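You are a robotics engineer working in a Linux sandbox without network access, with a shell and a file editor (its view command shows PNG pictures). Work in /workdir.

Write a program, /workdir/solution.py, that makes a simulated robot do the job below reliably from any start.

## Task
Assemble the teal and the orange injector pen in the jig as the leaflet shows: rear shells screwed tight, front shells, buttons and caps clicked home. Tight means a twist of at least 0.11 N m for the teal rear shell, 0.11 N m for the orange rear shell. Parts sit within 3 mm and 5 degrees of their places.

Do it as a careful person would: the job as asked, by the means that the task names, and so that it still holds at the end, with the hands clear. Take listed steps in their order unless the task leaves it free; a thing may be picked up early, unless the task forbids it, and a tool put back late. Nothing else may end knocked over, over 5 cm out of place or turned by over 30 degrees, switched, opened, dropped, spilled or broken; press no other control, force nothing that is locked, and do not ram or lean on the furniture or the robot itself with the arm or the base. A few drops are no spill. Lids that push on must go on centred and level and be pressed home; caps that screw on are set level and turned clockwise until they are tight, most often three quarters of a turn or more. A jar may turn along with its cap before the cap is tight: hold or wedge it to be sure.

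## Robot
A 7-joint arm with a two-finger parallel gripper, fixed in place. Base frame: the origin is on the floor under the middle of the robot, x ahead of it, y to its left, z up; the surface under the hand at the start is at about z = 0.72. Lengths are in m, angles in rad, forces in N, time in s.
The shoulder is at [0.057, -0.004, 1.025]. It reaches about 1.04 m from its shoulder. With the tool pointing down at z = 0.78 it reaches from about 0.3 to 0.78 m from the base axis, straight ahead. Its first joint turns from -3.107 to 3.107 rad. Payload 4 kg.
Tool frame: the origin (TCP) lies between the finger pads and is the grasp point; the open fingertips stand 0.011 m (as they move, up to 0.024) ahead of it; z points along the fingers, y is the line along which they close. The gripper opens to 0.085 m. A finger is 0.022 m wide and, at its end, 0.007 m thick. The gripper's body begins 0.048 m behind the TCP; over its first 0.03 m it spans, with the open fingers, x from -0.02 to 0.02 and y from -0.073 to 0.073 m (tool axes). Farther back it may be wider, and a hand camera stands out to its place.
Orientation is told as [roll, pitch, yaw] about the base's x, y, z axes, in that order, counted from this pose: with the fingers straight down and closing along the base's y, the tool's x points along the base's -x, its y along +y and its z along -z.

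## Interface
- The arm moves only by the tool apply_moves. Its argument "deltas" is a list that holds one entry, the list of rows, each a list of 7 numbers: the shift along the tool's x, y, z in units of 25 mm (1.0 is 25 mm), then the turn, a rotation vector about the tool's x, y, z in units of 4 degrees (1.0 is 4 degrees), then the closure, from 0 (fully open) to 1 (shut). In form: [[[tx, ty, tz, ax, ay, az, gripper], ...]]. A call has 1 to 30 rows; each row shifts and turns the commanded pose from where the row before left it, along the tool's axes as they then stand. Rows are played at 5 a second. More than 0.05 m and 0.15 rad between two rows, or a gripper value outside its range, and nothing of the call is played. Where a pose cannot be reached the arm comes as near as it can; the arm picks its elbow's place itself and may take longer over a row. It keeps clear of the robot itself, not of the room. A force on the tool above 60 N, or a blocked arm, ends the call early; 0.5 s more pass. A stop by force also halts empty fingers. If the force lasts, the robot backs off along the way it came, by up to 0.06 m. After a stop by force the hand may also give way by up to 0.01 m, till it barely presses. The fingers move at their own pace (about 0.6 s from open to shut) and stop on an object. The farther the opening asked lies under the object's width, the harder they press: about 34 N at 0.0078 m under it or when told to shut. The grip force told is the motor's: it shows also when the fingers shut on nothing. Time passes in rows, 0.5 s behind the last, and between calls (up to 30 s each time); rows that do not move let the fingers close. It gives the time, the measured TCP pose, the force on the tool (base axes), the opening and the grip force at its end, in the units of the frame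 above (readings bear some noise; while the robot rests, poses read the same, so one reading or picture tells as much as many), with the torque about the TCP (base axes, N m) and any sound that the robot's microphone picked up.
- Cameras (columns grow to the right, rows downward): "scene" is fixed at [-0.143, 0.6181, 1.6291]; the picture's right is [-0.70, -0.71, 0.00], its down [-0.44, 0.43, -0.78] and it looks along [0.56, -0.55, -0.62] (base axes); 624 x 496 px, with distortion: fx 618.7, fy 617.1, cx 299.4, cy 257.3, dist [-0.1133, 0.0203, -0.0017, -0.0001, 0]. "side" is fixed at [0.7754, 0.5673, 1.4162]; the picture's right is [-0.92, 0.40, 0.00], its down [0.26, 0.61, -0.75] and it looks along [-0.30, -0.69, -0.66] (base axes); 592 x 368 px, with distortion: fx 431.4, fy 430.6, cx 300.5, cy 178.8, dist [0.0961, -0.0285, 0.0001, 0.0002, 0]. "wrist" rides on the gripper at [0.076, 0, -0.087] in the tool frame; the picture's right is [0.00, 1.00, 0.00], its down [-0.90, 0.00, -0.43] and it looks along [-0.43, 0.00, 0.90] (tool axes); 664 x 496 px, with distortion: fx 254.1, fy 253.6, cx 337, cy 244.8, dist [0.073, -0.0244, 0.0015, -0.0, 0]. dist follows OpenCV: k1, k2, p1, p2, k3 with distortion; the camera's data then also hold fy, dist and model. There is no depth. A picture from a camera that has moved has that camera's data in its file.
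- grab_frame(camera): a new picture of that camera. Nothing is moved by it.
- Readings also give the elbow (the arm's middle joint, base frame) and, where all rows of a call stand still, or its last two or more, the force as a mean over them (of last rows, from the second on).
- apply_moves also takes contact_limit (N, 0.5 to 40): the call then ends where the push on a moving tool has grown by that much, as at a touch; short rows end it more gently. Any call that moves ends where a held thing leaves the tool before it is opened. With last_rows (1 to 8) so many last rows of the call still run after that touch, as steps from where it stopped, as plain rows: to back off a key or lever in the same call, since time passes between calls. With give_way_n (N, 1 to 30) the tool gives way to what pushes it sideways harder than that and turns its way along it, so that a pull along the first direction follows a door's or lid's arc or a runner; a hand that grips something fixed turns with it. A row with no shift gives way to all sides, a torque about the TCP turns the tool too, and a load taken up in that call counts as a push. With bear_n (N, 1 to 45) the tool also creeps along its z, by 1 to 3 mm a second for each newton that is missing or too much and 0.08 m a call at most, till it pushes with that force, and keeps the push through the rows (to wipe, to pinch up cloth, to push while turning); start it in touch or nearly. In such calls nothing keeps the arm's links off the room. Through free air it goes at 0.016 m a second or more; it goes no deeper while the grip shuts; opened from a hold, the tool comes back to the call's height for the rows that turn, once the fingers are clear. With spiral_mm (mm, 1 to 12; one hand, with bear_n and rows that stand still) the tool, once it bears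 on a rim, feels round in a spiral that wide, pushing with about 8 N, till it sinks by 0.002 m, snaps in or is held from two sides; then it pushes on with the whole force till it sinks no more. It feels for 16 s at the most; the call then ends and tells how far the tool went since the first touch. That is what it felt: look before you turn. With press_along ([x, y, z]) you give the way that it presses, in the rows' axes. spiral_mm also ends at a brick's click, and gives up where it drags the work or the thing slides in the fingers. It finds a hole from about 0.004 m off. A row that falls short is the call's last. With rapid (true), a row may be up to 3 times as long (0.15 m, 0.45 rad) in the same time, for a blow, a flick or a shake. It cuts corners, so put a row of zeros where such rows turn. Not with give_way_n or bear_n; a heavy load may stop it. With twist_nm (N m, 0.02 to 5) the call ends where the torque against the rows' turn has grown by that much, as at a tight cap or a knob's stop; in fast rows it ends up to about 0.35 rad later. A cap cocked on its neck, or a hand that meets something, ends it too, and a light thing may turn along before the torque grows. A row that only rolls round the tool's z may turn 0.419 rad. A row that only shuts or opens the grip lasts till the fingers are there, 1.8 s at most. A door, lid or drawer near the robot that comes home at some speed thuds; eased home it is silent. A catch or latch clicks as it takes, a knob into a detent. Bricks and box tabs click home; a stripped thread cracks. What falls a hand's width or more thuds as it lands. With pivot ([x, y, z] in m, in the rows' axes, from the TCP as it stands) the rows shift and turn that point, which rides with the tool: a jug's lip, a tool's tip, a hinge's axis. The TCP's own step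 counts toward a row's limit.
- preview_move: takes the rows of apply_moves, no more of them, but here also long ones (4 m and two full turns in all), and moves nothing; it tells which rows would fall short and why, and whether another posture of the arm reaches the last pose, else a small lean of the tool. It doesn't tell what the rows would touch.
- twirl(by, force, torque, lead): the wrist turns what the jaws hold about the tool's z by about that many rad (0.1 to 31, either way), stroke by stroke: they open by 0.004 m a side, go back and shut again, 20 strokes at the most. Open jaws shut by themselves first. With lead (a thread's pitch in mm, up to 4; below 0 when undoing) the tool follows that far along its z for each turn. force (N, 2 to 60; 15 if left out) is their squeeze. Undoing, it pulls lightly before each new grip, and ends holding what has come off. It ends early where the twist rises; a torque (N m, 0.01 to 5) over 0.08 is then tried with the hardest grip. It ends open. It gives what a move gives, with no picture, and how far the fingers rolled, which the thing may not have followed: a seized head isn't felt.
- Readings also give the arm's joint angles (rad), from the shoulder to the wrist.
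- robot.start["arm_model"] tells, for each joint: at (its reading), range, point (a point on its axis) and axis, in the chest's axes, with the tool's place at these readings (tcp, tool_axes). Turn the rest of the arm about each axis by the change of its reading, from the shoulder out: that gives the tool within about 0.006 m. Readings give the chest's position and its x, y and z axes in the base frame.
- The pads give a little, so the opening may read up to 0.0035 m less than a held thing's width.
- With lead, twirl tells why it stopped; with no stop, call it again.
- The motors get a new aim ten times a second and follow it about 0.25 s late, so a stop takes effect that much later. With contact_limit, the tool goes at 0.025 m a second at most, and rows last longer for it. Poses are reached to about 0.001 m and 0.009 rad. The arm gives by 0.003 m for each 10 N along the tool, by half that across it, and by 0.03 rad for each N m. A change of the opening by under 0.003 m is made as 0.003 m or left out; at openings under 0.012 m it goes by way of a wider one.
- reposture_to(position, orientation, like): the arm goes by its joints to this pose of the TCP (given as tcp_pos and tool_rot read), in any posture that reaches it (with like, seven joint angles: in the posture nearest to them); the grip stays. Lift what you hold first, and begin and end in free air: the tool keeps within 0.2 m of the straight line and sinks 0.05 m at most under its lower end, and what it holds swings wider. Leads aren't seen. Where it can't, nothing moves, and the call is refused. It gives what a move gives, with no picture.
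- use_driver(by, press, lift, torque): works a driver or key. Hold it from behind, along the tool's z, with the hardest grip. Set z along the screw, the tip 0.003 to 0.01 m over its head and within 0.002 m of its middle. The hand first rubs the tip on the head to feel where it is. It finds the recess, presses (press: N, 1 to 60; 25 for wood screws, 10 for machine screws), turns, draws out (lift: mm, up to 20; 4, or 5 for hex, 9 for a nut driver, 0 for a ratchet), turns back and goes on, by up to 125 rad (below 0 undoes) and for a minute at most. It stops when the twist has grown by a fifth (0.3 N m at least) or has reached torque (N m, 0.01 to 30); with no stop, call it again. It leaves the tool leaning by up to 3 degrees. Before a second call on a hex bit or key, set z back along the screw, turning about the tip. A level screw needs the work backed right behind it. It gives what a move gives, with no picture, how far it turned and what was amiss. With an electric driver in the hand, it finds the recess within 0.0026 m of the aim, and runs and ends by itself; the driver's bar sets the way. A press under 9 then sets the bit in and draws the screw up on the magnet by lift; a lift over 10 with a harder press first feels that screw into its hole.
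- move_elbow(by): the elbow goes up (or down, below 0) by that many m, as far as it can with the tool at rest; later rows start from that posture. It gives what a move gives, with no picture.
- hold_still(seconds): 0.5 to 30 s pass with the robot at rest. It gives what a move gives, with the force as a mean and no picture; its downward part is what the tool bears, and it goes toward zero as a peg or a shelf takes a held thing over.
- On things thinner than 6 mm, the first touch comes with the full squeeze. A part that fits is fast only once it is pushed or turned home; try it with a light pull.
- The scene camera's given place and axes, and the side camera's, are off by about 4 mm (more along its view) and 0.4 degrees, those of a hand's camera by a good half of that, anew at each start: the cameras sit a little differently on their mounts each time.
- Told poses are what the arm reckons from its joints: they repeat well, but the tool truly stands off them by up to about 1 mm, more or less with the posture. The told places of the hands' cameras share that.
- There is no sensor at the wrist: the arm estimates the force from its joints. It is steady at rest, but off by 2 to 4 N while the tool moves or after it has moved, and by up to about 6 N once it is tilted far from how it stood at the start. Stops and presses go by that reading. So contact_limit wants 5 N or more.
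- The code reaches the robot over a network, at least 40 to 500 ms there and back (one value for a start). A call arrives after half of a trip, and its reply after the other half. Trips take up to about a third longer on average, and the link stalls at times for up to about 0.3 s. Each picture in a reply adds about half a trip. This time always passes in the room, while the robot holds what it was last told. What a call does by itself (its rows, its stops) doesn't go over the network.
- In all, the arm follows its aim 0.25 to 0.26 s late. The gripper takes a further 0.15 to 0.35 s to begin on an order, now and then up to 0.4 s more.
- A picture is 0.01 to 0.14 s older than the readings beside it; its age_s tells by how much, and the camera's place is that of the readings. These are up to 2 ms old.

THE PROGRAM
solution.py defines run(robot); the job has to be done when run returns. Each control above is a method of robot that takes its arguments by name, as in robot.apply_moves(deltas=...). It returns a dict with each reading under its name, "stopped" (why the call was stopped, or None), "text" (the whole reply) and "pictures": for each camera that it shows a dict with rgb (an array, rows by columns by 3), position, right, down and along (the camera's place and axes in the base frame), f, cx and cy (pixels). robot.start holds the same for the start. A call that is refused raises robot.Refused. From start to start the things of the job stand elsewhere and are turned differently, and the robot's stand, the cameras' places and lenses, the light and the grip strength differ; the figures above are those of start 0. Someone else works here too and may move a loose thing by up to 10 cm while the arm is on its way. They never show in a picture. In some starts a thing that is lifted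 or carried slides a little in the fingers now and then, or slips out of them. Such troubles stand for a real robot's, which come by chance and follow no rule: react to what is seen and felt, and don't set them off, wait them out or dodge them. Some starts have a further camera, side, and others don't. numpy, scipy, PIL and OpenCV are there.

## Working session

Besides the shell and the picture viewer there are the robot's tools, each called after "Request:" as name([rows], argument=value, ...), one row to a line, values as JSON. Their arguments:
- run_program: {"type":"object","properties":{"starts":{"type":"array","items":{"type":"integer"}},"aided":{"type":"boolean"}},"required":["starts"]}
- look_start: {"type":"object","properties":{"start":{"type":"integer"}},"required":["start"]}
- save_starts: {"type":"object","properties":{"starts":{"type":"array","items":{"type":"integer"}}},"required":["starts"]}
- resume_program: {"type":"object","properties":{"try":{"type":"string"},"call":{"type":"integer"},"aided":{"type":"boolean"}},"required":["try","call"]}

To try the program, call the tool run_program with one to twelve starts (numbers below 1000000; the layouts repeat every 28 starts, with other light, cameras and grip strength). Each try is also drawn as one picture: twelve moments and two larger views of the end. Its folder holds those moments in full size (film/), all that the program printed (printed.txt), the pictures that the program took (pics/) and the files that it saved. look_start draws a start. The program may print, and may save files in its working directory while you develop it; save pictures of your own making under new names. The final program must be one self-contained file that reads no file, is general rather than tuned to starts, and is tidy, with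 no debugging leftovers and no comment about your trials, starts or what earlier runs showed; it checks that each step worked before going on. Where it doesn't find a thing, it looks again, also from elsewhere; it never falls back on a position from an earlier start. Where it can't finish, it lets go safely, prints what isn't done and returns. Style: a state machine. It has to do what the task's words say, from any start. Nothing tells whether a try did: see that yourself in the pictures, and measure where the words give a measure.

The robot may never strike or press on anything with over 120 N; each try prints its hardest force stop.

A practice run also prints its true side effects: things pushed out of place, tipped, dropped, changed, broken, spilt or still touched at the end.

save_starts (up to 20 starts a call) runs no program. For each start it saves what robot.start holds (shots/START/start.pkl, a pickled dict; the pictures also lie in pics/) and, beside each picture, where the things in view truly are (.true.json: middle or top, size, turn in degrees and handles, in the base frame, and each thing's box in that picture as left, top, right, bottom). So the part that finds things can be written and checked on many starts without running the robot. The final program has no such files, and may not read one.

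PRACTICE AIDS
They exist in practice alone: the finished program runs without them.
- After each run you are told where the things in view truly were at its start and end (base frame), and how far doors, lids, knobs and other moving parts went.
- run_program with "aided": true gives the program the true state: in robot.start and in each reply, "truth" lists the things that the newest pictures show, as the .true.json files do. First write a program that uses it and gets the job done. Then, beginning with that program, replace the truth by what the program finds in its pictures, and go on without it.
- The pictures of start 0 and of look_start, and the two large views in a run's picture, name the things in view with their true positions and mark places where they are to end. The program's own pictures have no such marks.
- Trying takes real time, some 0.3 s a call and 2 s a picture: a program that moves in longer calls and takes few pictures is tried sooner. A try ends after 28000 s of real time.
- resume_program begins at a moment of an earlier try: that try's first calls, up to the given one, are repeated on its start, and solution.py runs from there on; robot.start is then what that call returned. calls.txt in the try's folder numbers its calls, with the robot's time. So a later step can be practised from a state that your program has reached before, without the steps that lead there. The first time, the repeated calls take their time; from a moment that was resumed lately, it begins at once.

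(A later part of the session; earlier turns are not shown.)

```bash
cd /workdir && ls && cat vis.py && cat shapes0.py && cat base.py && cat cam.py && cat mont.py
```

```text
base.py
cam.py
exp1.py
exp2.py
leaf.py
mont.py
pics
rect.py
runs
shapes0.py
shots
solution.py
start0
t1.py
t2.py
t3.py
v
vis.py
import numpy as np, cv2
from scipy.spatial.transform import Rotation
MM=1e-3
UP=np.array([0,0,1.])
def unit(v): return v/np.linalg.norm(v,axis=-1,keepdims=True)
def turn(v): return Rotation.from_rotvec(v).as_matrix()
def across(a):
    u=unit(np.cross(a,[1.,0,0] if abs(a[0])<0.8 else [0,1.,0])); return u,np.cross(a,u)
def sample(img,uv):
    m=uv.reshape(-1,2).astype(np.float32); n=len(m)
    m=np.concatenate([m,np.zeros((-n%512+(512 if n==0 else 0),2),np.float32)]).reshape(-1,512,2)
    out=cv2.remap(img,m,None,cv2.INTER_LINEAR,borderMode=cv2.BORDER_REPLICATE)
    return out.reshape(-1,*img.shape[2:])[:n].reshape(uv.shape[:-1]+img.shape[2:])
class View:
    def __init__(s,pic,mount=np.zeros(6)):
        s.pic=pic; s.rgb=np.asarray(pic['rgb'])
        s.told_R=np.array([pic['right'],pic['down'],pic['along']],float); s.told_o=np.array(pic['position'],float)
        s.f=np.array([pic['f'],pic.get('fy',pic['f'])]); s.c=np.array([pic['cx'],pic['cy']]); s.dist=np.array(pic.get('dist',np.zeros(5)),float)
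        s.img=cv2.GaussianBlur(s.rgb.astype(np.float32),(0,0),0.6)
        s.set_mount(mount)
        s.free=np.ones(s.rgb.shape[:2],np.float32)
        s.free[:3]=s.free[-3:]=0; s.free[:,:3]=s.free[:,-3:]=0
    def set_mount(s,m):
        s.o=s.told_o+m[:3]@s.told_R; s.R=turn(m[3:])@s.told_R
    def project(s,X):
        c=(X-s.o)@s.R.T
        z=np.maximum(c[...,2],1e-3)
        x=np.clip(c[...,0]/z,-1.6,1.6); y=np.clip(c[...,1]/z,-1.25,1.25)
        r2=x*x+y*y; k1,k2,p1,p2,k3=s.dist
        q=np.minimum(r2,2.7); k=1+q*(k1+q*(k2+q*k3))
        return np.stack([x*k+2*p1*x*y+p2*(r2+2*x*x),y*k+p1*(r2+2*y*y)+2*p2*x*y],-1)*s.f+s.c
class Shape:
    def __init__(s,stack,rims):
        s.stack=np.array(stack,float)*MM  # h0,h1,r
        s.rims=np.array(rims,float)*MM    # h,r
def hidden(P,o,base,axis,stack):
    d=o-P; q=P-base
    qh=q@axis; dh=d@axis; dh=np.where(abs(dh)<1e-9,1e-9,dh)
    qr=q-qh[:,None]*axis; dr=d-dh[:,None]*axis
    A=(dr*dr).sum(1)[:,None]+1e-12; B=(qr*dr).sum(1)[:,None]; C=(qr*qr).sum(1)[:,None]-(stack[:,2]-0.15*MM)**2
    disc=B*B-A*C; root=np.sqrt(np.maximum(disc,0))
    ta=(stack[:,0]+0.1*MM-qh[:,None])/dh[:,None]; tb=(stack[:,1]-0.1*MM-qh[:,None])/dh[:,None]
    lo=np.maximum(np.maximum((-B-root)/A,np.minimum(ta,tb)),0); hi=np.minimum(np.minimum((-B+root)/A,np.maximum(ta,tb)),1)
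    return ((disc>0)&(hi>lo)).any(1)
def outline(shape,base,axis,o,gap=1.5*MM):
    u,v=across(axis); P=[];T=[];I=[]
    for i,(h,r) in enumerate(shape.rims):
        t=np.linspace(0,2*np.pi,max(12,int(2*np.pi*r/gap)),endpoint=False)[:,None]
        P.append(base+h*axis+r*(np.cos(t)*u+np.sin(t)*v)); T.append(np.cos(t)*v-np.sin(t)*u); I+=[i]*len(t)
    w=o-base; w=w-(w@axis)*axis; dist=np.linalg.norm(w); w=w/max(dist,1e-9); side=np.cross(axis,w)
    for i,(h0,h1,r) in enumerate(shape.stack):
        if dist>1.3*r:
            h=np.arange(h0+gap/2,h1,gap)[:,None]; c=r/dist
            for sg in (1,-1):
                P.append(base+h*axis+r*(c*w+sg*np.sqrt(1-c*c)*side)); T.append(np.tile(axis,(len(h),1))); I+=[100+i]*len(h)
    P=np.concatenate(P);T=np.concatenate(T);I=np.array(I)
    ok=~hidden(P,o,base,axis,shape.stack)
    return P[ok],T[ok],I[ok]
def normals(view,P,T):
    uv=view.project(P); t=view.project(P+T*MM)-uv
    L=np.linalg.norm(t,axis=1); t=t/np.maximum(L,1e-9)[:,None]
    return uv,np.stack([-t[:,1],t[:,0]],1),L
def peaks(view,uv,n,reach):
    k=np.arange(-reach-1.5,reach+1.51,0.5)
    prof=sample(view.img,uv[:,None]+k[None,:,None]*n[:,None])
    g=np.linalg.norm(prof[:,4:]-prof[:,:-4],axis=2); k=k[2:-2]
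    a,b,c=g[:,:-2],g[:,1:-1],g[:,2:]
    top=(b>a)&(b>=c)
    at=k[1:-1]+0.25*(a-c)/np.minimum(a-2*b+c,-1e-6)
    return np.where(top,at,0),np.where(top,b*b/(b*b+20.**2),0)
def fit_edges(gather,place,x0,prior,widths=(2.5,1.5,1.0,0.7,0.5)):
    """gather(x)->[(view,P,T,carry)], where carry(x') gives the pixels of P under other parameters."""
    x=np.array(x0,float); H=np.diag(1/np.square(prior))
    for w in widths:
        J=[];AT=[];ST=[]
        for view,P,T,carry in gather(x):
            place(x)
            uv,n,L=normals(view,P,T)
            ok=(sample(view.free,uv)>0.99)&(L>0.05)
            if not ok.any(): continue
            at,st=peaks(view,uv[ok],n[ok],np.ceil(2.5*w))
            cols=[]
            for i in range(len(x)):
                d=np.zeros(len(x)); d[i]=1e-5
                cols.append(((carry(x+d)-uv)*n).sum(1)[ok]/1e-5)
            J.append(np.stack(cols,1)); AT.append(at); ST.append(st*np.minimum(L[ok],1.5)[:,None])
        place(x)
        J=np.concatenate(J);AT=np.concatenate(AT);ST=np.concatenate(ST); d=np.zeros(len(x))
        for _ in range(8):
            k=ST*np.exp(-0.5*((AT-(J@d)[:,None])/w)**2)
            tot=k.sum(1); aim=(k*AT).sum(1)/(tot+1e-9); W=tot/(tot+0.3)/(4*w*w+1)
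            d=np.linalg.solve((J.T*W)@J+H,(J.T*W)@aim-H@(x-x0))
        x=x+d
    place(x)
    return x,np.linalg.inv((J.T*W)@J+H),(tot/(tot+0.3)).mean()
SH={
'ring':Shape([(0,16,19.85)],[(0,19.85),(15.7,19.85),(15.7,15)]),
'nose':Shape([(0,32,14.55)],[(31.6,14.55),(31.6,11.2)]),
'safety':Shape([(0,21,14.7),(21,22,12.8)],[(22,12.8),(0,14.7)]),
'button':Shape([(0,15,10.5),(15,16,9.6)],[(15,10.5),(0,10.5)]),
'front':Shape([(0,28,11.1),(28,62,14.6),(62,70,11.1)],[(28,14.6),(34,14.6),(56,14.6),(62,14.6),(69.3,11.1),(69.3,7.55)]),
'rear':Shape([(0,76,14.55),(76,84,7.9)],[(22,14.55),(68,14.55),(76,14.55),(83.8,7.9),(76,7.9)]),
'rod':Shape([(0,24.2,5.15),(24.2,33.2,8.9),(33.2,57,5.1)],[(0,5.15),(24.2,8.9),(33.2,8.9),(33.2,5.1),(57,5.1)]),
'syringe':Shape([(0,18,4.5),(18,40,7.1),(40,80,7.35),(80,82,10.3)],[(0,4.5),(40,7.35),(81,10.3)]),
'spring':Shape([(0,34,7.5)],[(0.5,7.5),(33.5,7.5)]),
}
def fit_upright(views,shape,b,sig=0.003):
    b=np.array(b,float)
    def gather(x):
        out=[]
        for v in views:
            P,T,_=outline(shape,np.r_[x,b[2]],UP,v.o)
            out.append((v,P,T,lambda y,v=v,P=P:v.project(P+np.r_[y-x,0])))
        return out
    x,C,q=fit_edges(gather,lambda x:0,b[:2],np.full(2,sig),widths=(4,2.5,1.5,1,0.7,0.5))
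    return np.r_[x,b[2]],q
def calibrate(V,things):
    def place(x):
        for v in V: v.set_mount(x[:6])
    def gather(x):
        out=[]
        for v in V:
            place(x); PP=[];TT=[];II=[]
            for i,t in enumerate(things):
                b=np.r_[x[6+2*i:8+2*i],t[1][2]]
                P,T,I=outline(t[0],b,UP,v.o); PP.append(P);TT.append(T);II+=[i]*len(P)
            P=np.concatenate(PP);T=np.concatenate(TT);II=np.array(II)
            def carry(y,v=v,P=P,II=II):
                v.set_mount(y[:6]); d=(y-x)[6:].reshape(-1,2)[II]; return v.project(P+np.c_[d,np.zeros(len(d))])
            out.append((v,P,T,carry))
        return out
    x,C,q=fit_edges(gather,place,np.r_[np.zeros(6),np.array([t[1][:2] for t in things]).ravel()],np.r_[[.003]*3,[.005]*3,[.005]*2*len(things)],widths=(5,4,2.5,1.5,1,0.7,0.5,0.5))
    print('mount',(x[:6]*1e3).round(2),(np.sqrt(np.diag(C))[:6]*1e3).round(2),q)
    return x[:6],x[6:].reshape(-1,2)
import numpy as np, cv2, pickle, os
from scipy.spatial.transform import Rotation as Rot
R0=np.diag([-1.,1,-1])
def rot_of(rpy): return Rot.from_euler('xyz',rpy).as_matrix()@R0
def rpy_of(R): return Rot.from_matrix(R@R0).as_euler('xyz')
class Arm:
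    def __init__(s,robot):
        s.r=robot; s.last=robot.start; s.g=1-robot.start['width']/0.085; s.g=min(1,max(0,s.g)); s.n=0
    @property
    def p(s): return np.array(s.last['tcp_pos'])
    @property
    def R(s): return rot_of(s.last['tool_rot'])
    def rows(s,p0,Ra,p1,Rb,g,step=0.04,ang=0.14):
        rv=Rot.from_matrix(Ra.T@Rb).as_rotvec()
        n=max(1,int(np.ceil(max(np.linalg.norm(p1-p0)/step,np.linalg.norm(rv)/ang))))
        out=[];R=Ra
        for i in range(n):
            out.append([*(R.T@(p1-p0)/n/0.025),*(np.degrees(rv/n)/4),g]); R=R@Rot.from_rotvec(rv/n).as_matrix()
        return [[float(x) for x in r] for r in out]
    def play(s,rows,**kw):
        for i in range(0,len(rows),30):
            s.last=s.r.apply_moves(deltas=[rows[i:i+30]],**kw)
            if s.last['stopped']: break
        return s.last
    def go(s,p,R=None,g=None,step=0.04,**kw):
        if g is not None: s.g=g
        R=s.R if R is None else R
        r=s.play(s.rows(s.p,s.R,np.array(p,float),R,s.g,step),**kw)
        return r
    def show(s,tag=''):
        l=s.last
        print(tag,'t',l['time'],'p',l['tcp_pos'],'r',l['tool_rot'],'F',l['contact_force'],'M',l['moment'],'w',l['width'],'ff',l['finger_force'],'stop',l['stopped'], {k:v for k,v in l.items() if k not in ('time','tcp_pos','tool_rot','contact_force','moment','width','finger_force','stopped','text','pictures','truth','joint angles','elbow','joints allow a turn about the tool\'s z of','chest position','chest axes','arm_model')},list(l.get('pictures',{})))
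    def pic(s,cam='wrist'):
        return s.r.grab_frame(camera=cam)['pictures'][cam]
import numpy as np, cv2, json, pickle
def K(p): return np.array([[p['f'],0,p['cx']],[0,p.get('fy',p['f']),p['cy']],[0,0,1.]])
def Rm(p): return np.array([p['right'],p['down'],p['along']],float)
def ray(p,uv):
    uv=np.asarray(uv,float).reshape(-1,1,2)
    n=cv2.undistortPoints(uv,K(p),np.array(p['dist'],float)).reshape(-1,2)
    return np.c_[n,np.ones(len(n))]@Rm(p)
def onz(p,uv,z):
    r=ray(p,uv); o=np.array(p['position']); return o+r*((z-o[2])/r[:,2])[:,None]
def proj(p,X):
    c=(np.asarray(X,float).reshape(-1,3)-p['position'])@Rm(p).T
    return cv2.projectPoints(c,np.zeros(3),np.zeros(3),K(p),np.array(p['dist'],float))[0].reshape(-1,2)
def load(path):
    p=json.load(open(path+'.json')); p['rgb']=cv2.imread(path+'.png')[...,::-1].copy(); p['position']=np.array(p['position']); return p
import cv2,sys,numpy as np
def mont(ims,cols,out):
    h=max(i.shape[0] for i in ims); w=max(i.shape[1] for i in ims)
    rows=(len(ims)+cols-1)//cols
    M=np.zeros((rows*h,cols*w,3),np.uint8)
    for k,i in enumerate(ims): M[k//cols*h:k//cols*h+i.shape[0],k%cols*w:k%cols*w+i.shape[1]]=i
    cv2.imwrite(out,M)
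if __name__=='__main__':
    ims=[]
    for f in sys.argv[2:]:
        i=cv2.imread(f); cv2.putText(i,f.split('/')[-1][:-4],(3,15),0,0.5,(0,0,255),1); ims.append(i)
    mont(ims,int(sys.argv[1]),'v/a.png')
```

```bash
cd /workdir && cat exp1.py && cat solution.py && cat t1.py && ls runs runs/014_start1 runs/014_start1/pics
```

```text
def run(robot):
    a=Arm(robot); cp=cR=None
    truth={}
    def note(r):
        seen={}
        for t in r.get('truth',[]): seen.setdefault(t['name'],[]).append(t)
        return seen
    T0=note(robot.start)
    def to(p,R=None,g=None,tag=None,extra=1,step=0.04,**kw):
        nonlocal cp,cR
        p=np.array(p,float); R=cR if R is None else R
        if g is not None: a.g=g
        a.play(a.rows(cp,cR,p,R,a.g,step)+[[0,0,0,0,0,0,a.g]]*extra,**kw); cp,cR=p,R
        e=(a.p-p)*1e3
        if a.last['stopped'] or 'bear_n' in kw: cp,cR=a.p,a.R
        elif not kw: cp=cp+(0.4 if np.linalg.norm(e)<1.5 else 1)*e*1e-3
        if tag: a.show(tag+' err '+str(e.round(1)))
    def grip(w,tag=None):
        a.g=float(np.clip(1-w/0.085,0,1)); a.play([[0,0,0,0,0,0,a.g]])
        if tag: a.show(tag)
    def look(name=None):
        r=robot.grab_frame(camera='wrist'); v=View(r['pictures']['wrist'],mount)
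        if name: print('   truth',[(t['centre'],t['tilt']) for t in note(r).get(name,[])])
        return v
    a.last=robot.reposture_to(position=[0.5,0,1.03],orientation=[0,0,2.6],like=[0,0.4,0,1.4,0,1.3,-0.5])
    cp,cR=a.p,a.R
    mount=np.zeros(6)
    rings=np.array(RINGS); mid=rings.mean(0); V=[]
    for yaw,z in ((1.6,0.87),(3.14,0.87),(4.7,0.87),(3.14,0.98)):
        to([*mid[:2],z],rot_of([0,0,yaw])); V.append(look())
    for v in V: v.free[280:]=0
    mount,xy=calibrate(V,[(SH['ring'],r) for r in rings]); print(xy)
    nest=xy[0]
    R=rot_of([0,0,1.57]); 
    # name, shape, tip height above bottom, width, entry z (bottom), seat z guess
    for name,k,tip,w,entry,seat,click in [('teal nose cap','nose',19,29,748,732,0),('teal front shell','front',38,29,764,736,1),('teal labelled syringe','syringe',64,14.6,806,736,0),('plunger rod','rod',38,10,826,795,0),('drive spring','spring',16,15,862,830,0),('teal rear shell','rear',50,29,872,798,2),('teal trigger button','button',3,21,882,874,1),('teal safety cap','safety',5,29,890,874,1)]:
        t=min(T0[name],key=lambda t:np.hypot(t['centre'][0]-0.58,t['centre'][1]-0.2) if k!='spring' else abs(t['centre'][1]-0.08))
        b=np.array([*t['centre'][:2],t['foot_top_z'][0]]); dz=(tip+24)*MM
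        R=rot_of([0,0,3.14])
        to([cp[0],cp[1],0.97]); to([b[0],b[1],0.97],R,g=1-(w+22)/85)
        to(b+[0,0,dz+0.05]); v=look(name); b2,q=fit_upright([v],SH[k],b); print(name,'fit',((b2-b)*1e3).round(1),round(q,2))
        to(b2+[0,0,dz+0.05]); to(b2+[0,0,dz],tag='at'); v=look(); b3,q=fit_upright([v],SH[k],b2); print(name,'fit',((b3-b)*1e3).round(1),round(q,2))
        off=b3-a.p; 
        grip((w-(9 if k!='spring' else 4))*MM,'grip')
        to([cp[0],cp[1],max(0.9,entry*MM+dz+0.02)]); look(name)
        along=off@R[:,0]*R[:,0]
        p=np.r_[nest,0]-along
        to([p[0],p[1],cp[2]]); 
        to([p[0],p[1],entry*MM+dz+0.01],tag='over'); look(name)
        to([p[0],p[1],seat*MM+dz-0.004],tag='in',extra=0,contact_limit=8); print('   bottom z',a.p[2]-dz); look(name)
        if click==1:
            to(cp-[0,0,0.014],tag='click',extra=0,contact_limit=30,step=0.002); print('   bottom z',a.p[2]-dz);  look(name)
        if click==2:
            for i in range(3):
                a.last=robot.twirl(by=15,force=25,torque=0.15,lead=2); print(a.last['text']); look(name)
                if a.last['stopped']: break
            cp,cR=a.p,a.R
        grip((w+14)*MM,'open'); to(cp+[0,0,0.04],tag='up'); look(name); robot.grab_frame(camera='scene')
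    to([0.6,0.3,1.12],rot_of([0,0,2.7]))
    for w in (0.085,0.045,0.01):
        grip(w); robot.grab_frame(camera='side'); robot.grab_frame(camera='scene'); robot.grab_frame(camera='wrist'); a.show('G')
    to(cp,rot_of([0,0,4.27]))
    robot.grab_frame(camera='side'); robot.grab_frame(camera='scene'); a.show('G')
import numpy as np, cv2, pickle, os
from scipy.spatial.transform import Rotation as Rot
R0=np.diag([-1.,1,-1])
def rot_of(rpy): return Rot.from_euler('xyz',rpy).as_matrix()@R0
def rpy_of(R): return Rot.from_matrix(R@R0).as_euler('xyz')
class Arm:
    def __init__(s,robot):
        s.r=robot; s.last=robot.start; s.g=1-robot.start['width']/0.085; s.g=min(1,max(0,s.g)); s.n=0
    @property
    def p(s): return np.array(s.last['tcp_pos'])
    @property
    def R(s): return rot_of(s.last['tool_rot'])
    def rows(s,p0,Ra,p1,Rb,g,step=0.04,ang=0.14):
        rv=Rot.from_matrix(Ra.T@Rb).as_rotvec()
        n=max(1,int(np.ceil(max(np.linalg.norm(p1-p0)/step,np.linalg.norm(rv)/ang))))
        out=[];R=Ra
        for i in range(n):
            out.append([*(R.T@(p1-p0)/n/0.025),*(np.degrees(rv/n)/4),g]); R=R@Rot.from_rotvec(rv/n).as_matrix()
        return [[float(x) for x in r] for r in out]
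    def play(s,rows,**kw):
        for i in range(0,len(rows),30):
            s.last=s.r.apply_moves(deltas=[rows[i:i+30]],**kw)
            if s.last['stopped']: break
        return s.last
    def go(s,p,R=None,g=None,step=0.04,**kw):
        if g is not None: s.g=g
        R=s.R if R is None else R
        r=s.play(s.rows(s.p,s.R,np.array(p,float),R,s.g,step),**kw)
        return r
    def show(s,tag=''):
        l=s.last
        print(tag,'t',l['time'],'p',l['tcp_pos'],'r',l['tool_rot'],'F',l['contact_force'],'M',l['moment'],'w',l['width'],'ff',l['finger_force'],'stop',l['stopped'], {k:v for k,v in l.items() if k not in ('time','tcp_pos','tool_rot','contact_force','moment','width','finger_force','stopped','text','pictures','truth','joint angles','elbow','joints allow a turn about the tool\'s z of','chest position','chest axes','arm_model')},list(l.get('pictures',{})))
    def pic(s,cam='wrist'):
        return s.r.grab_frame(camera=cam)['pictures'][cam]
def run(robot):
    a=Arm(robot)
    def pose(r,az,head,z=0.94): return np.array([r*np.cos(az),r*np.sin(az),z]),az+np.pi+head
    az0=np.arctan2(a.p[1],a.p[0]); sg=1 if az0>0 else -1
    p,yaw=pose(0.5,az0,-1.57,1.03)
    a.last=robot.reposture_to(position=p.tolist(),orientation=[0,0,float(yaw)],like=[float(az0),0.4,0,1.4,0,1.3,-1.57])
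    cp,cy=p,yaw
    for p,yaw in [pose(0.52,sg*z,-1.57) for z in np.linspace(0.85,-0.85,7)]+[pose(0.66,sg*z,1.57) for z in np.linspace(-0.65,0.65,6)]:
        n=int(np.ceil(max(np.linalg.norm(p-cp)/0.045,abs(yaw-cy)/0.145)))
        rows=[[*(rot_of([0,0,cy+(yaw-cy)*i/n]).T@(p-cp)/n/0.025).tolist(),0,0,float(-np.degrees(yaw-cy)/n/4),0] for i in range(n)]
        a.play(rows+[[0.]*7]); cp,cy=p,yaw
        print(((a.p-p)*1e3).round(1),a.last['time'],a.last['joint angles'],a.last['stopped']); a.pic()
    print('\n'*3000)
from vis import *
from cam import load
from mont import mont
import sys
ns=[3,8,10,15,20,24,27,29,31,34,36,38,41,43]
V=[View(load(f'runs/005_start0/pics/{n:03d}_wrist')) for n in ns]
for v in V:
    cv2.fillPoly(v.free,[np.array([[0,496],[0,425],[65,378],[100,385],[170,350],[215,286],[246,286],[250,330],[222,390],[215,440],[270,437],[412,437],[465,440],[460,390],[428,325],[430,286],[462,286],[510,350],[580,382],[615,378],[664,410],[664,496]])],0)
def ortho(v,c,z,W,s):
    uu,vv=np.meshgrid(np.arange(-W,W,1/s),np.arange(-W,W,1/s))
    X=np.stack([c[0]-vv,c[1]-uu,uu*0+z],-1)
    return sample(v.rgb[...,::-1].copy(),v.project(X))
if __name__=='__main__':
    ims=[ortho(V[i],(0.625,-0.055),0.732,0.1,3000) for i in (8,9,10)]+[ortho(V[i],(0.565,0.19),0.732,0.12,2500) for i in (5,6,7)]
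    mont(ims,3,'v/a.png')
runs:
003_start2
004_start0
005_start0
006_start2
007_start15
008_start2
009_start2
010_start2
011_start2
012_start2
013_start2
014_start1
014_start11
014_start14
014_start15
014_start16
014_start20
014_start23
014_start24
014_start26
014_start3
014_start6
014_start7

runs/014_start1:
calls.txt
film
film.png
pics
printed.txt
solution.py

runs/014_start1/pics:
000_scene.json
000_scene.png
000_side.json
000_side.png
000_wrist.json
000_wrist.png
004_wrist.json
004_wrist.png
006_wrist.json
006_wrist.png
009_wrist.json
009_wrist.png
011_wrist.json
011_wrist.png
013_wrist.json
013_wrist.png
016_wrist.json
016_wrist.png
018_wrist.json
018_wrist.png
021_wrist.json
021_wrist.png
023_wrist.json
023_wrist.png
025_wrist.json
025_wrist.png
028_wrist.json
028_wrist.png
030_wrist.json
030_wrist.png
032_wrist.json
032_wrist.png
```

```bash
cd /workdir && python3 mont.py 3 runs/014_start16/pics/0{04,06,09,11,13,16,18,21,23}_wrist.png && cp v/a.png v/b.png && python3 mont.py 3 runs/014_start16/pics/0{25,28,30,32}_wrist.png runs/014_start16/pics/000_scene.png runs/014_start16/pics/000_wrist.png; cat runs/014_start16/calls.txt | head -40; cat shots/16/pics/000_scene.true.json | head -60
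```

```text
1 4.0 s reposture_to
2 6.6 s apply_moves
3 6.7 s grab_frame
4 8.4 s apply_moves
5 8.5 s grab_frame
6 10.1 s apply_moves
7 10.1 s grab_frame
8 11.8 s apply_moves
9 11.8 s grab_frame
10 13.4 s apply_moves
11 13.5 s grab_frame
12 15.2 s apply_moves
13 15.3 s grab_frame
14 16.9 s apply_moves
15 17.0 s grab_frame
16 22.0 s apply_moves
17 22.0 s grab_frame
18 23.8 s apply_moves
19 23.8 s grab_frame
20 25.4 s apply_moves
21 25.5 s grab_frame
22 27.2 s apply_moves
23 27.3 s grab_frame
24 29.1 s apply_moves
25 29.1 s grab_frame
26 30.9 s apply_moves
27 30.9 s grab_frame
{"time_s": 0.0, "things": [{"name": "teal nose cap", "centre": [0.531, 0.173, 0.748], "size": [0.029, 0.029, 0.032], "yaw": -128.0, "tilt": 0, "foot_top_z": [0.732, 0.764], "box": [220, 203, 236, 223]}, {"name": "teal labelled syringe", "centre": [0.529, -0.012, 0.761], "size": [0.021, 0.021, 0.082], "yaw": -89.0, "tilt": 0, "foot_top_z": [0.72, 0.802], "box": [260, 234, 272, 276]}, {"name": "plunger rod", "centre": [0.618, 0.114, 0.761], "size": [0.018, 0.018, 0.058], "yaw": 171.0, "tilt": 0, "foot_top_z": [0.732, 0.79], "box": [275, 197, 283, 224]}, {"name": "drive spring", "centre": [0.718, -0.058, 0.737], "size": [0.016, 0.015, 0.034], "yaw": -145.0, "tilt": 0, "foot_top_z": [0.72, 0.754], "box": [363, 240, 373, 260]}, {"name": "orange nose cap", "centre": [0.443, -0.244, 0.748], "size": [0.029, 0.029, 0.032], "yaw": -76.0, "tilt": 0, "foot_top_z": [0.732, 0.764], "box": [275, 350, 296, 379]}, {"name": "orange labelled syringe", "centre": [0.714, -0.413, 0.761], "size": [0.021, 0.021, 0.082], "yaw": 114.0, "tilt": 0, "foot_top_z": [0.72, 0.802], "box": [498, 340, 522, 386]}, {"name": "plunger rod", "centre": [0.65, -0.107, 0.761], "size": [0.018, 0.018, 0.058], "yaw": -107.0, "tilt": 0, "foot_top_z":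 [0.732, 0.79], "box": [347, 250, 358, 279]}, {"name": "drive spring", "centre": [0.413, -0.336, 0.728], "size": [0.016, 0.015, 0.034], "yaw": 105.0, "tilt": 90, "foot_top_z": [0.718, 0.738], "box": [286, 417, 312, 440]}, {"name": "teal front shell", "centre": [0.654, 0.23, 0.767], "size": [0.029, 0.029, 0.07], "yaw": -128.0, "tilt": 0, "foot_top_z": [0.732, 0.802], "box": [261, 163, 275, 189]}, {"name": "teal rear shell", "centre": [0.703, 0.192, 0.774], "size": [0.029, 0.029, 0.084], "yaw": -128.0, "tilt": 0, "foot_top_z": [0.732, 0.816], "box": [290, 159, 304, 193]}, {"name": "teal trigger button", "centre": [0.626, 0.273, 0.74], "size": [0.021, 0.021, 0.016], "yaw": 101.0, "tilt": 0, "foot_top_z": [0.732, 0.748], "box": [244, 179, 254, 190]}, {"name": "teal safety cap", "centre": [0.58, 0.135, 0.743], "size": [0.029, 0.029, 0.022], "yaw": -128.0, "tilt": 0, "foot_top_z": [0.732, 0.754], "box": [251, 210, 265, 226]}, {"name": "orange front shell", "centre": [0.533, -0.345, 0.767], "size": [0.029, 0.029, 0.07], "yaw": -76.0, "tilt": 0, "foot_top_z": [0.732, 0.802], "box": [367, 358, 391, 395]}, {"name": "orange rear shell", "centre": [0.593, -0.33, 0.774], "size": [0.029, 0.029, 0.084], "yaw": -76.0, "tilt": 0, "foot_top_z": [0.732, 0.816], "box": [395, 329, 420, 374]}, {"name": "orange trigger button", "centre": [0.473, -0.36, 0.74], "size": [0.021, 0.021, 0.016], "yaw": -76.0, "tilt": 0, "foot_top_z": [0.732, 0.748], "box": [338, 408, 355, 428]}, {"name": "orange safety cap", "centre": [0.503, -0.229, 0.743], "size": [0.029, 0.029, 0.022], "yaw": -76.0, "tilt": 0, "foot_top_z": [0.732, 0.754], "box": [306, 335, 326, 358]}]}[ WARN:0@0.043] global loadsave.cpp:275 findDecoder imread_('runs/014_start16/pics/009_wrist.png'): can't open/read file: check file path/integrity
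[ WARN:0@0.067] global loadsave.cpp:275 findDecoder imread_('runs/014_start16/pics/016_wrist.png'): can't open/read file: check file path/integrity
Traceback (most recent call last):
  File "/workdir/mont.py", line 12, in <module>
    mont(ims,int(sys.argv[1]),'v/a.png')
    ~~~~^^^^^^^^^^^^^^^^^^^^^^^^^^^^^^^^
  File "/workdir/mont.py", line 3, in mont
    h=max(i.shape[0] for i in ims); w=max(i.shape[1] for i in ims)
  File "/workdir/mont.py", line 3, in <genexpr>
    h=max(i.shape[0] for i in ims); w=max(i.shape[1] for i in ims)
          ^^^^^^^
AttributeError: 'NoneType' object has no attribute 'shape'
```

View /workdir/v/b.png

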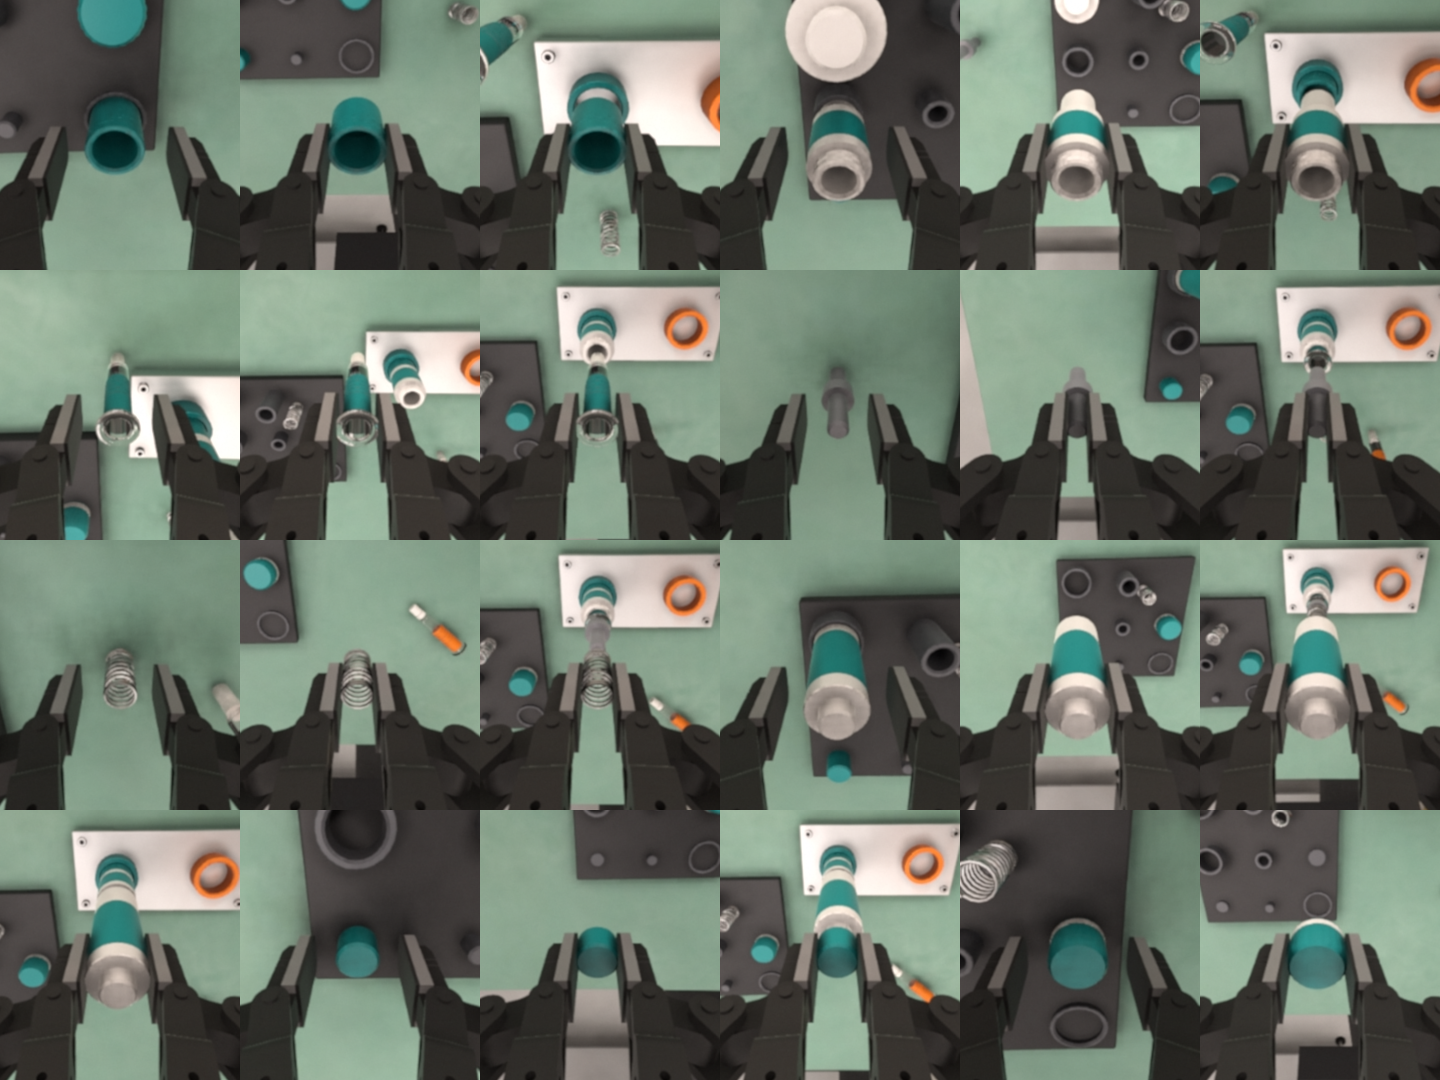

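View /workdir/v/a.png

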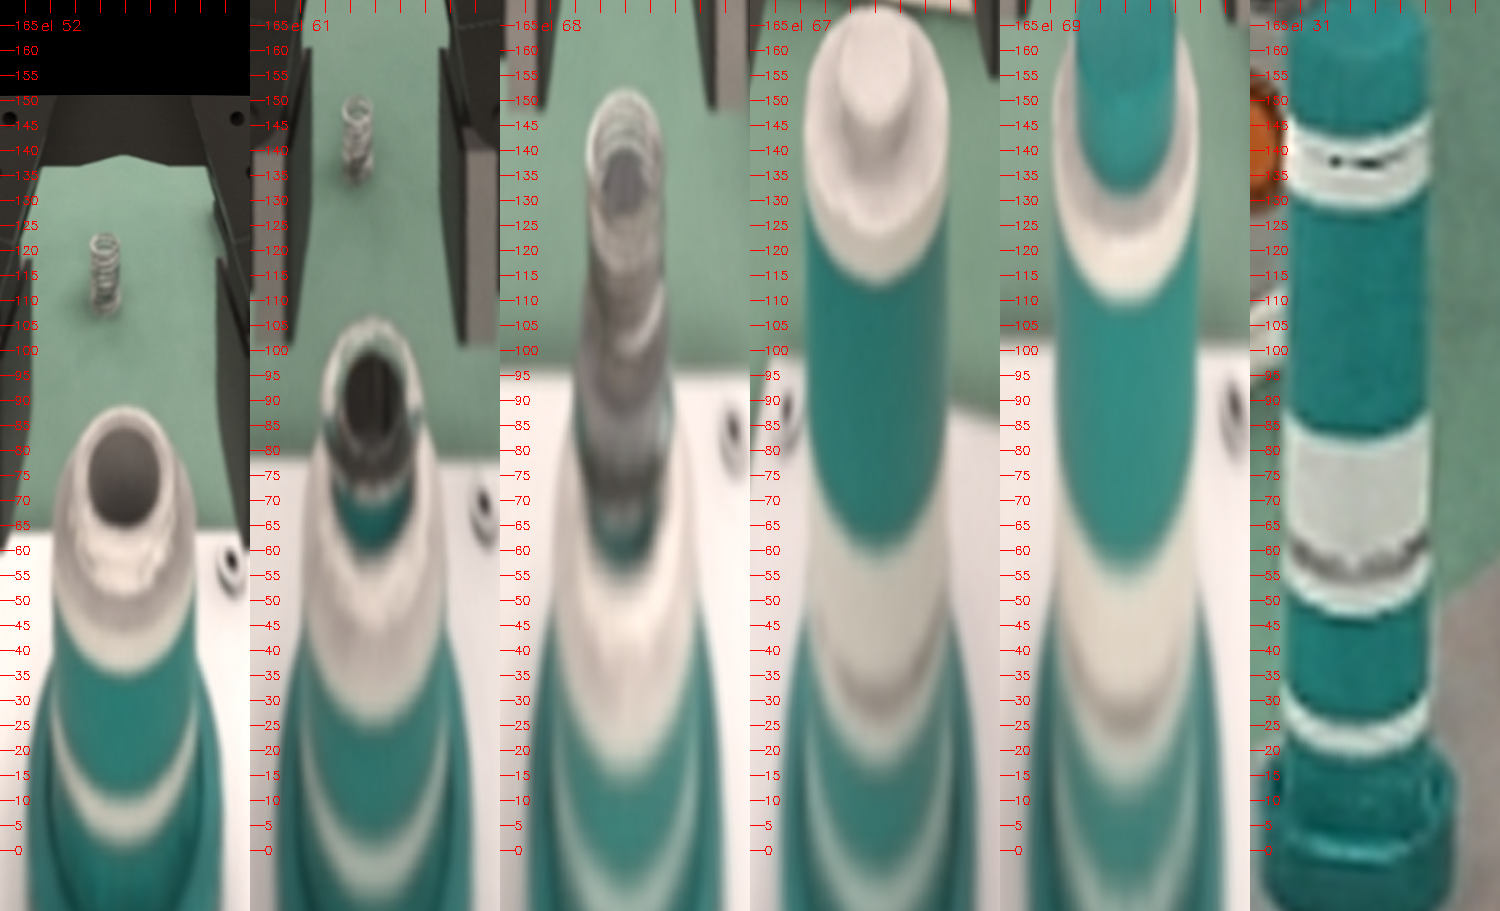

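```bash
cd /workdir && F=($(ls runs/014_start16/pics/*_wrist.png)); python3 mont.py 3 ${F[@]:1:9} && cp v/a.png v/b.png && python3 mont.py 3 ${F[@]:10:4} runs/014_start16/pics/000_scene.png ${F[0]}; cat ${F[1]%.png}.json
```

```text
{"position": [0.2864, -0.4404, 1.0266], "right": [-0.6586, 0.7525, -0.002], "down": [0.6794, 0.5957, 0.4284], "along": [0.3236, 0.2809, -0.9036], "f": 254.1, "cx": 337.0, "cy": 244.8, "fy": 253.6, "dist": [0.073, -0.0244, 0.0015, -0.0, 0], "model": "radial", "age_s": 0.13}
```

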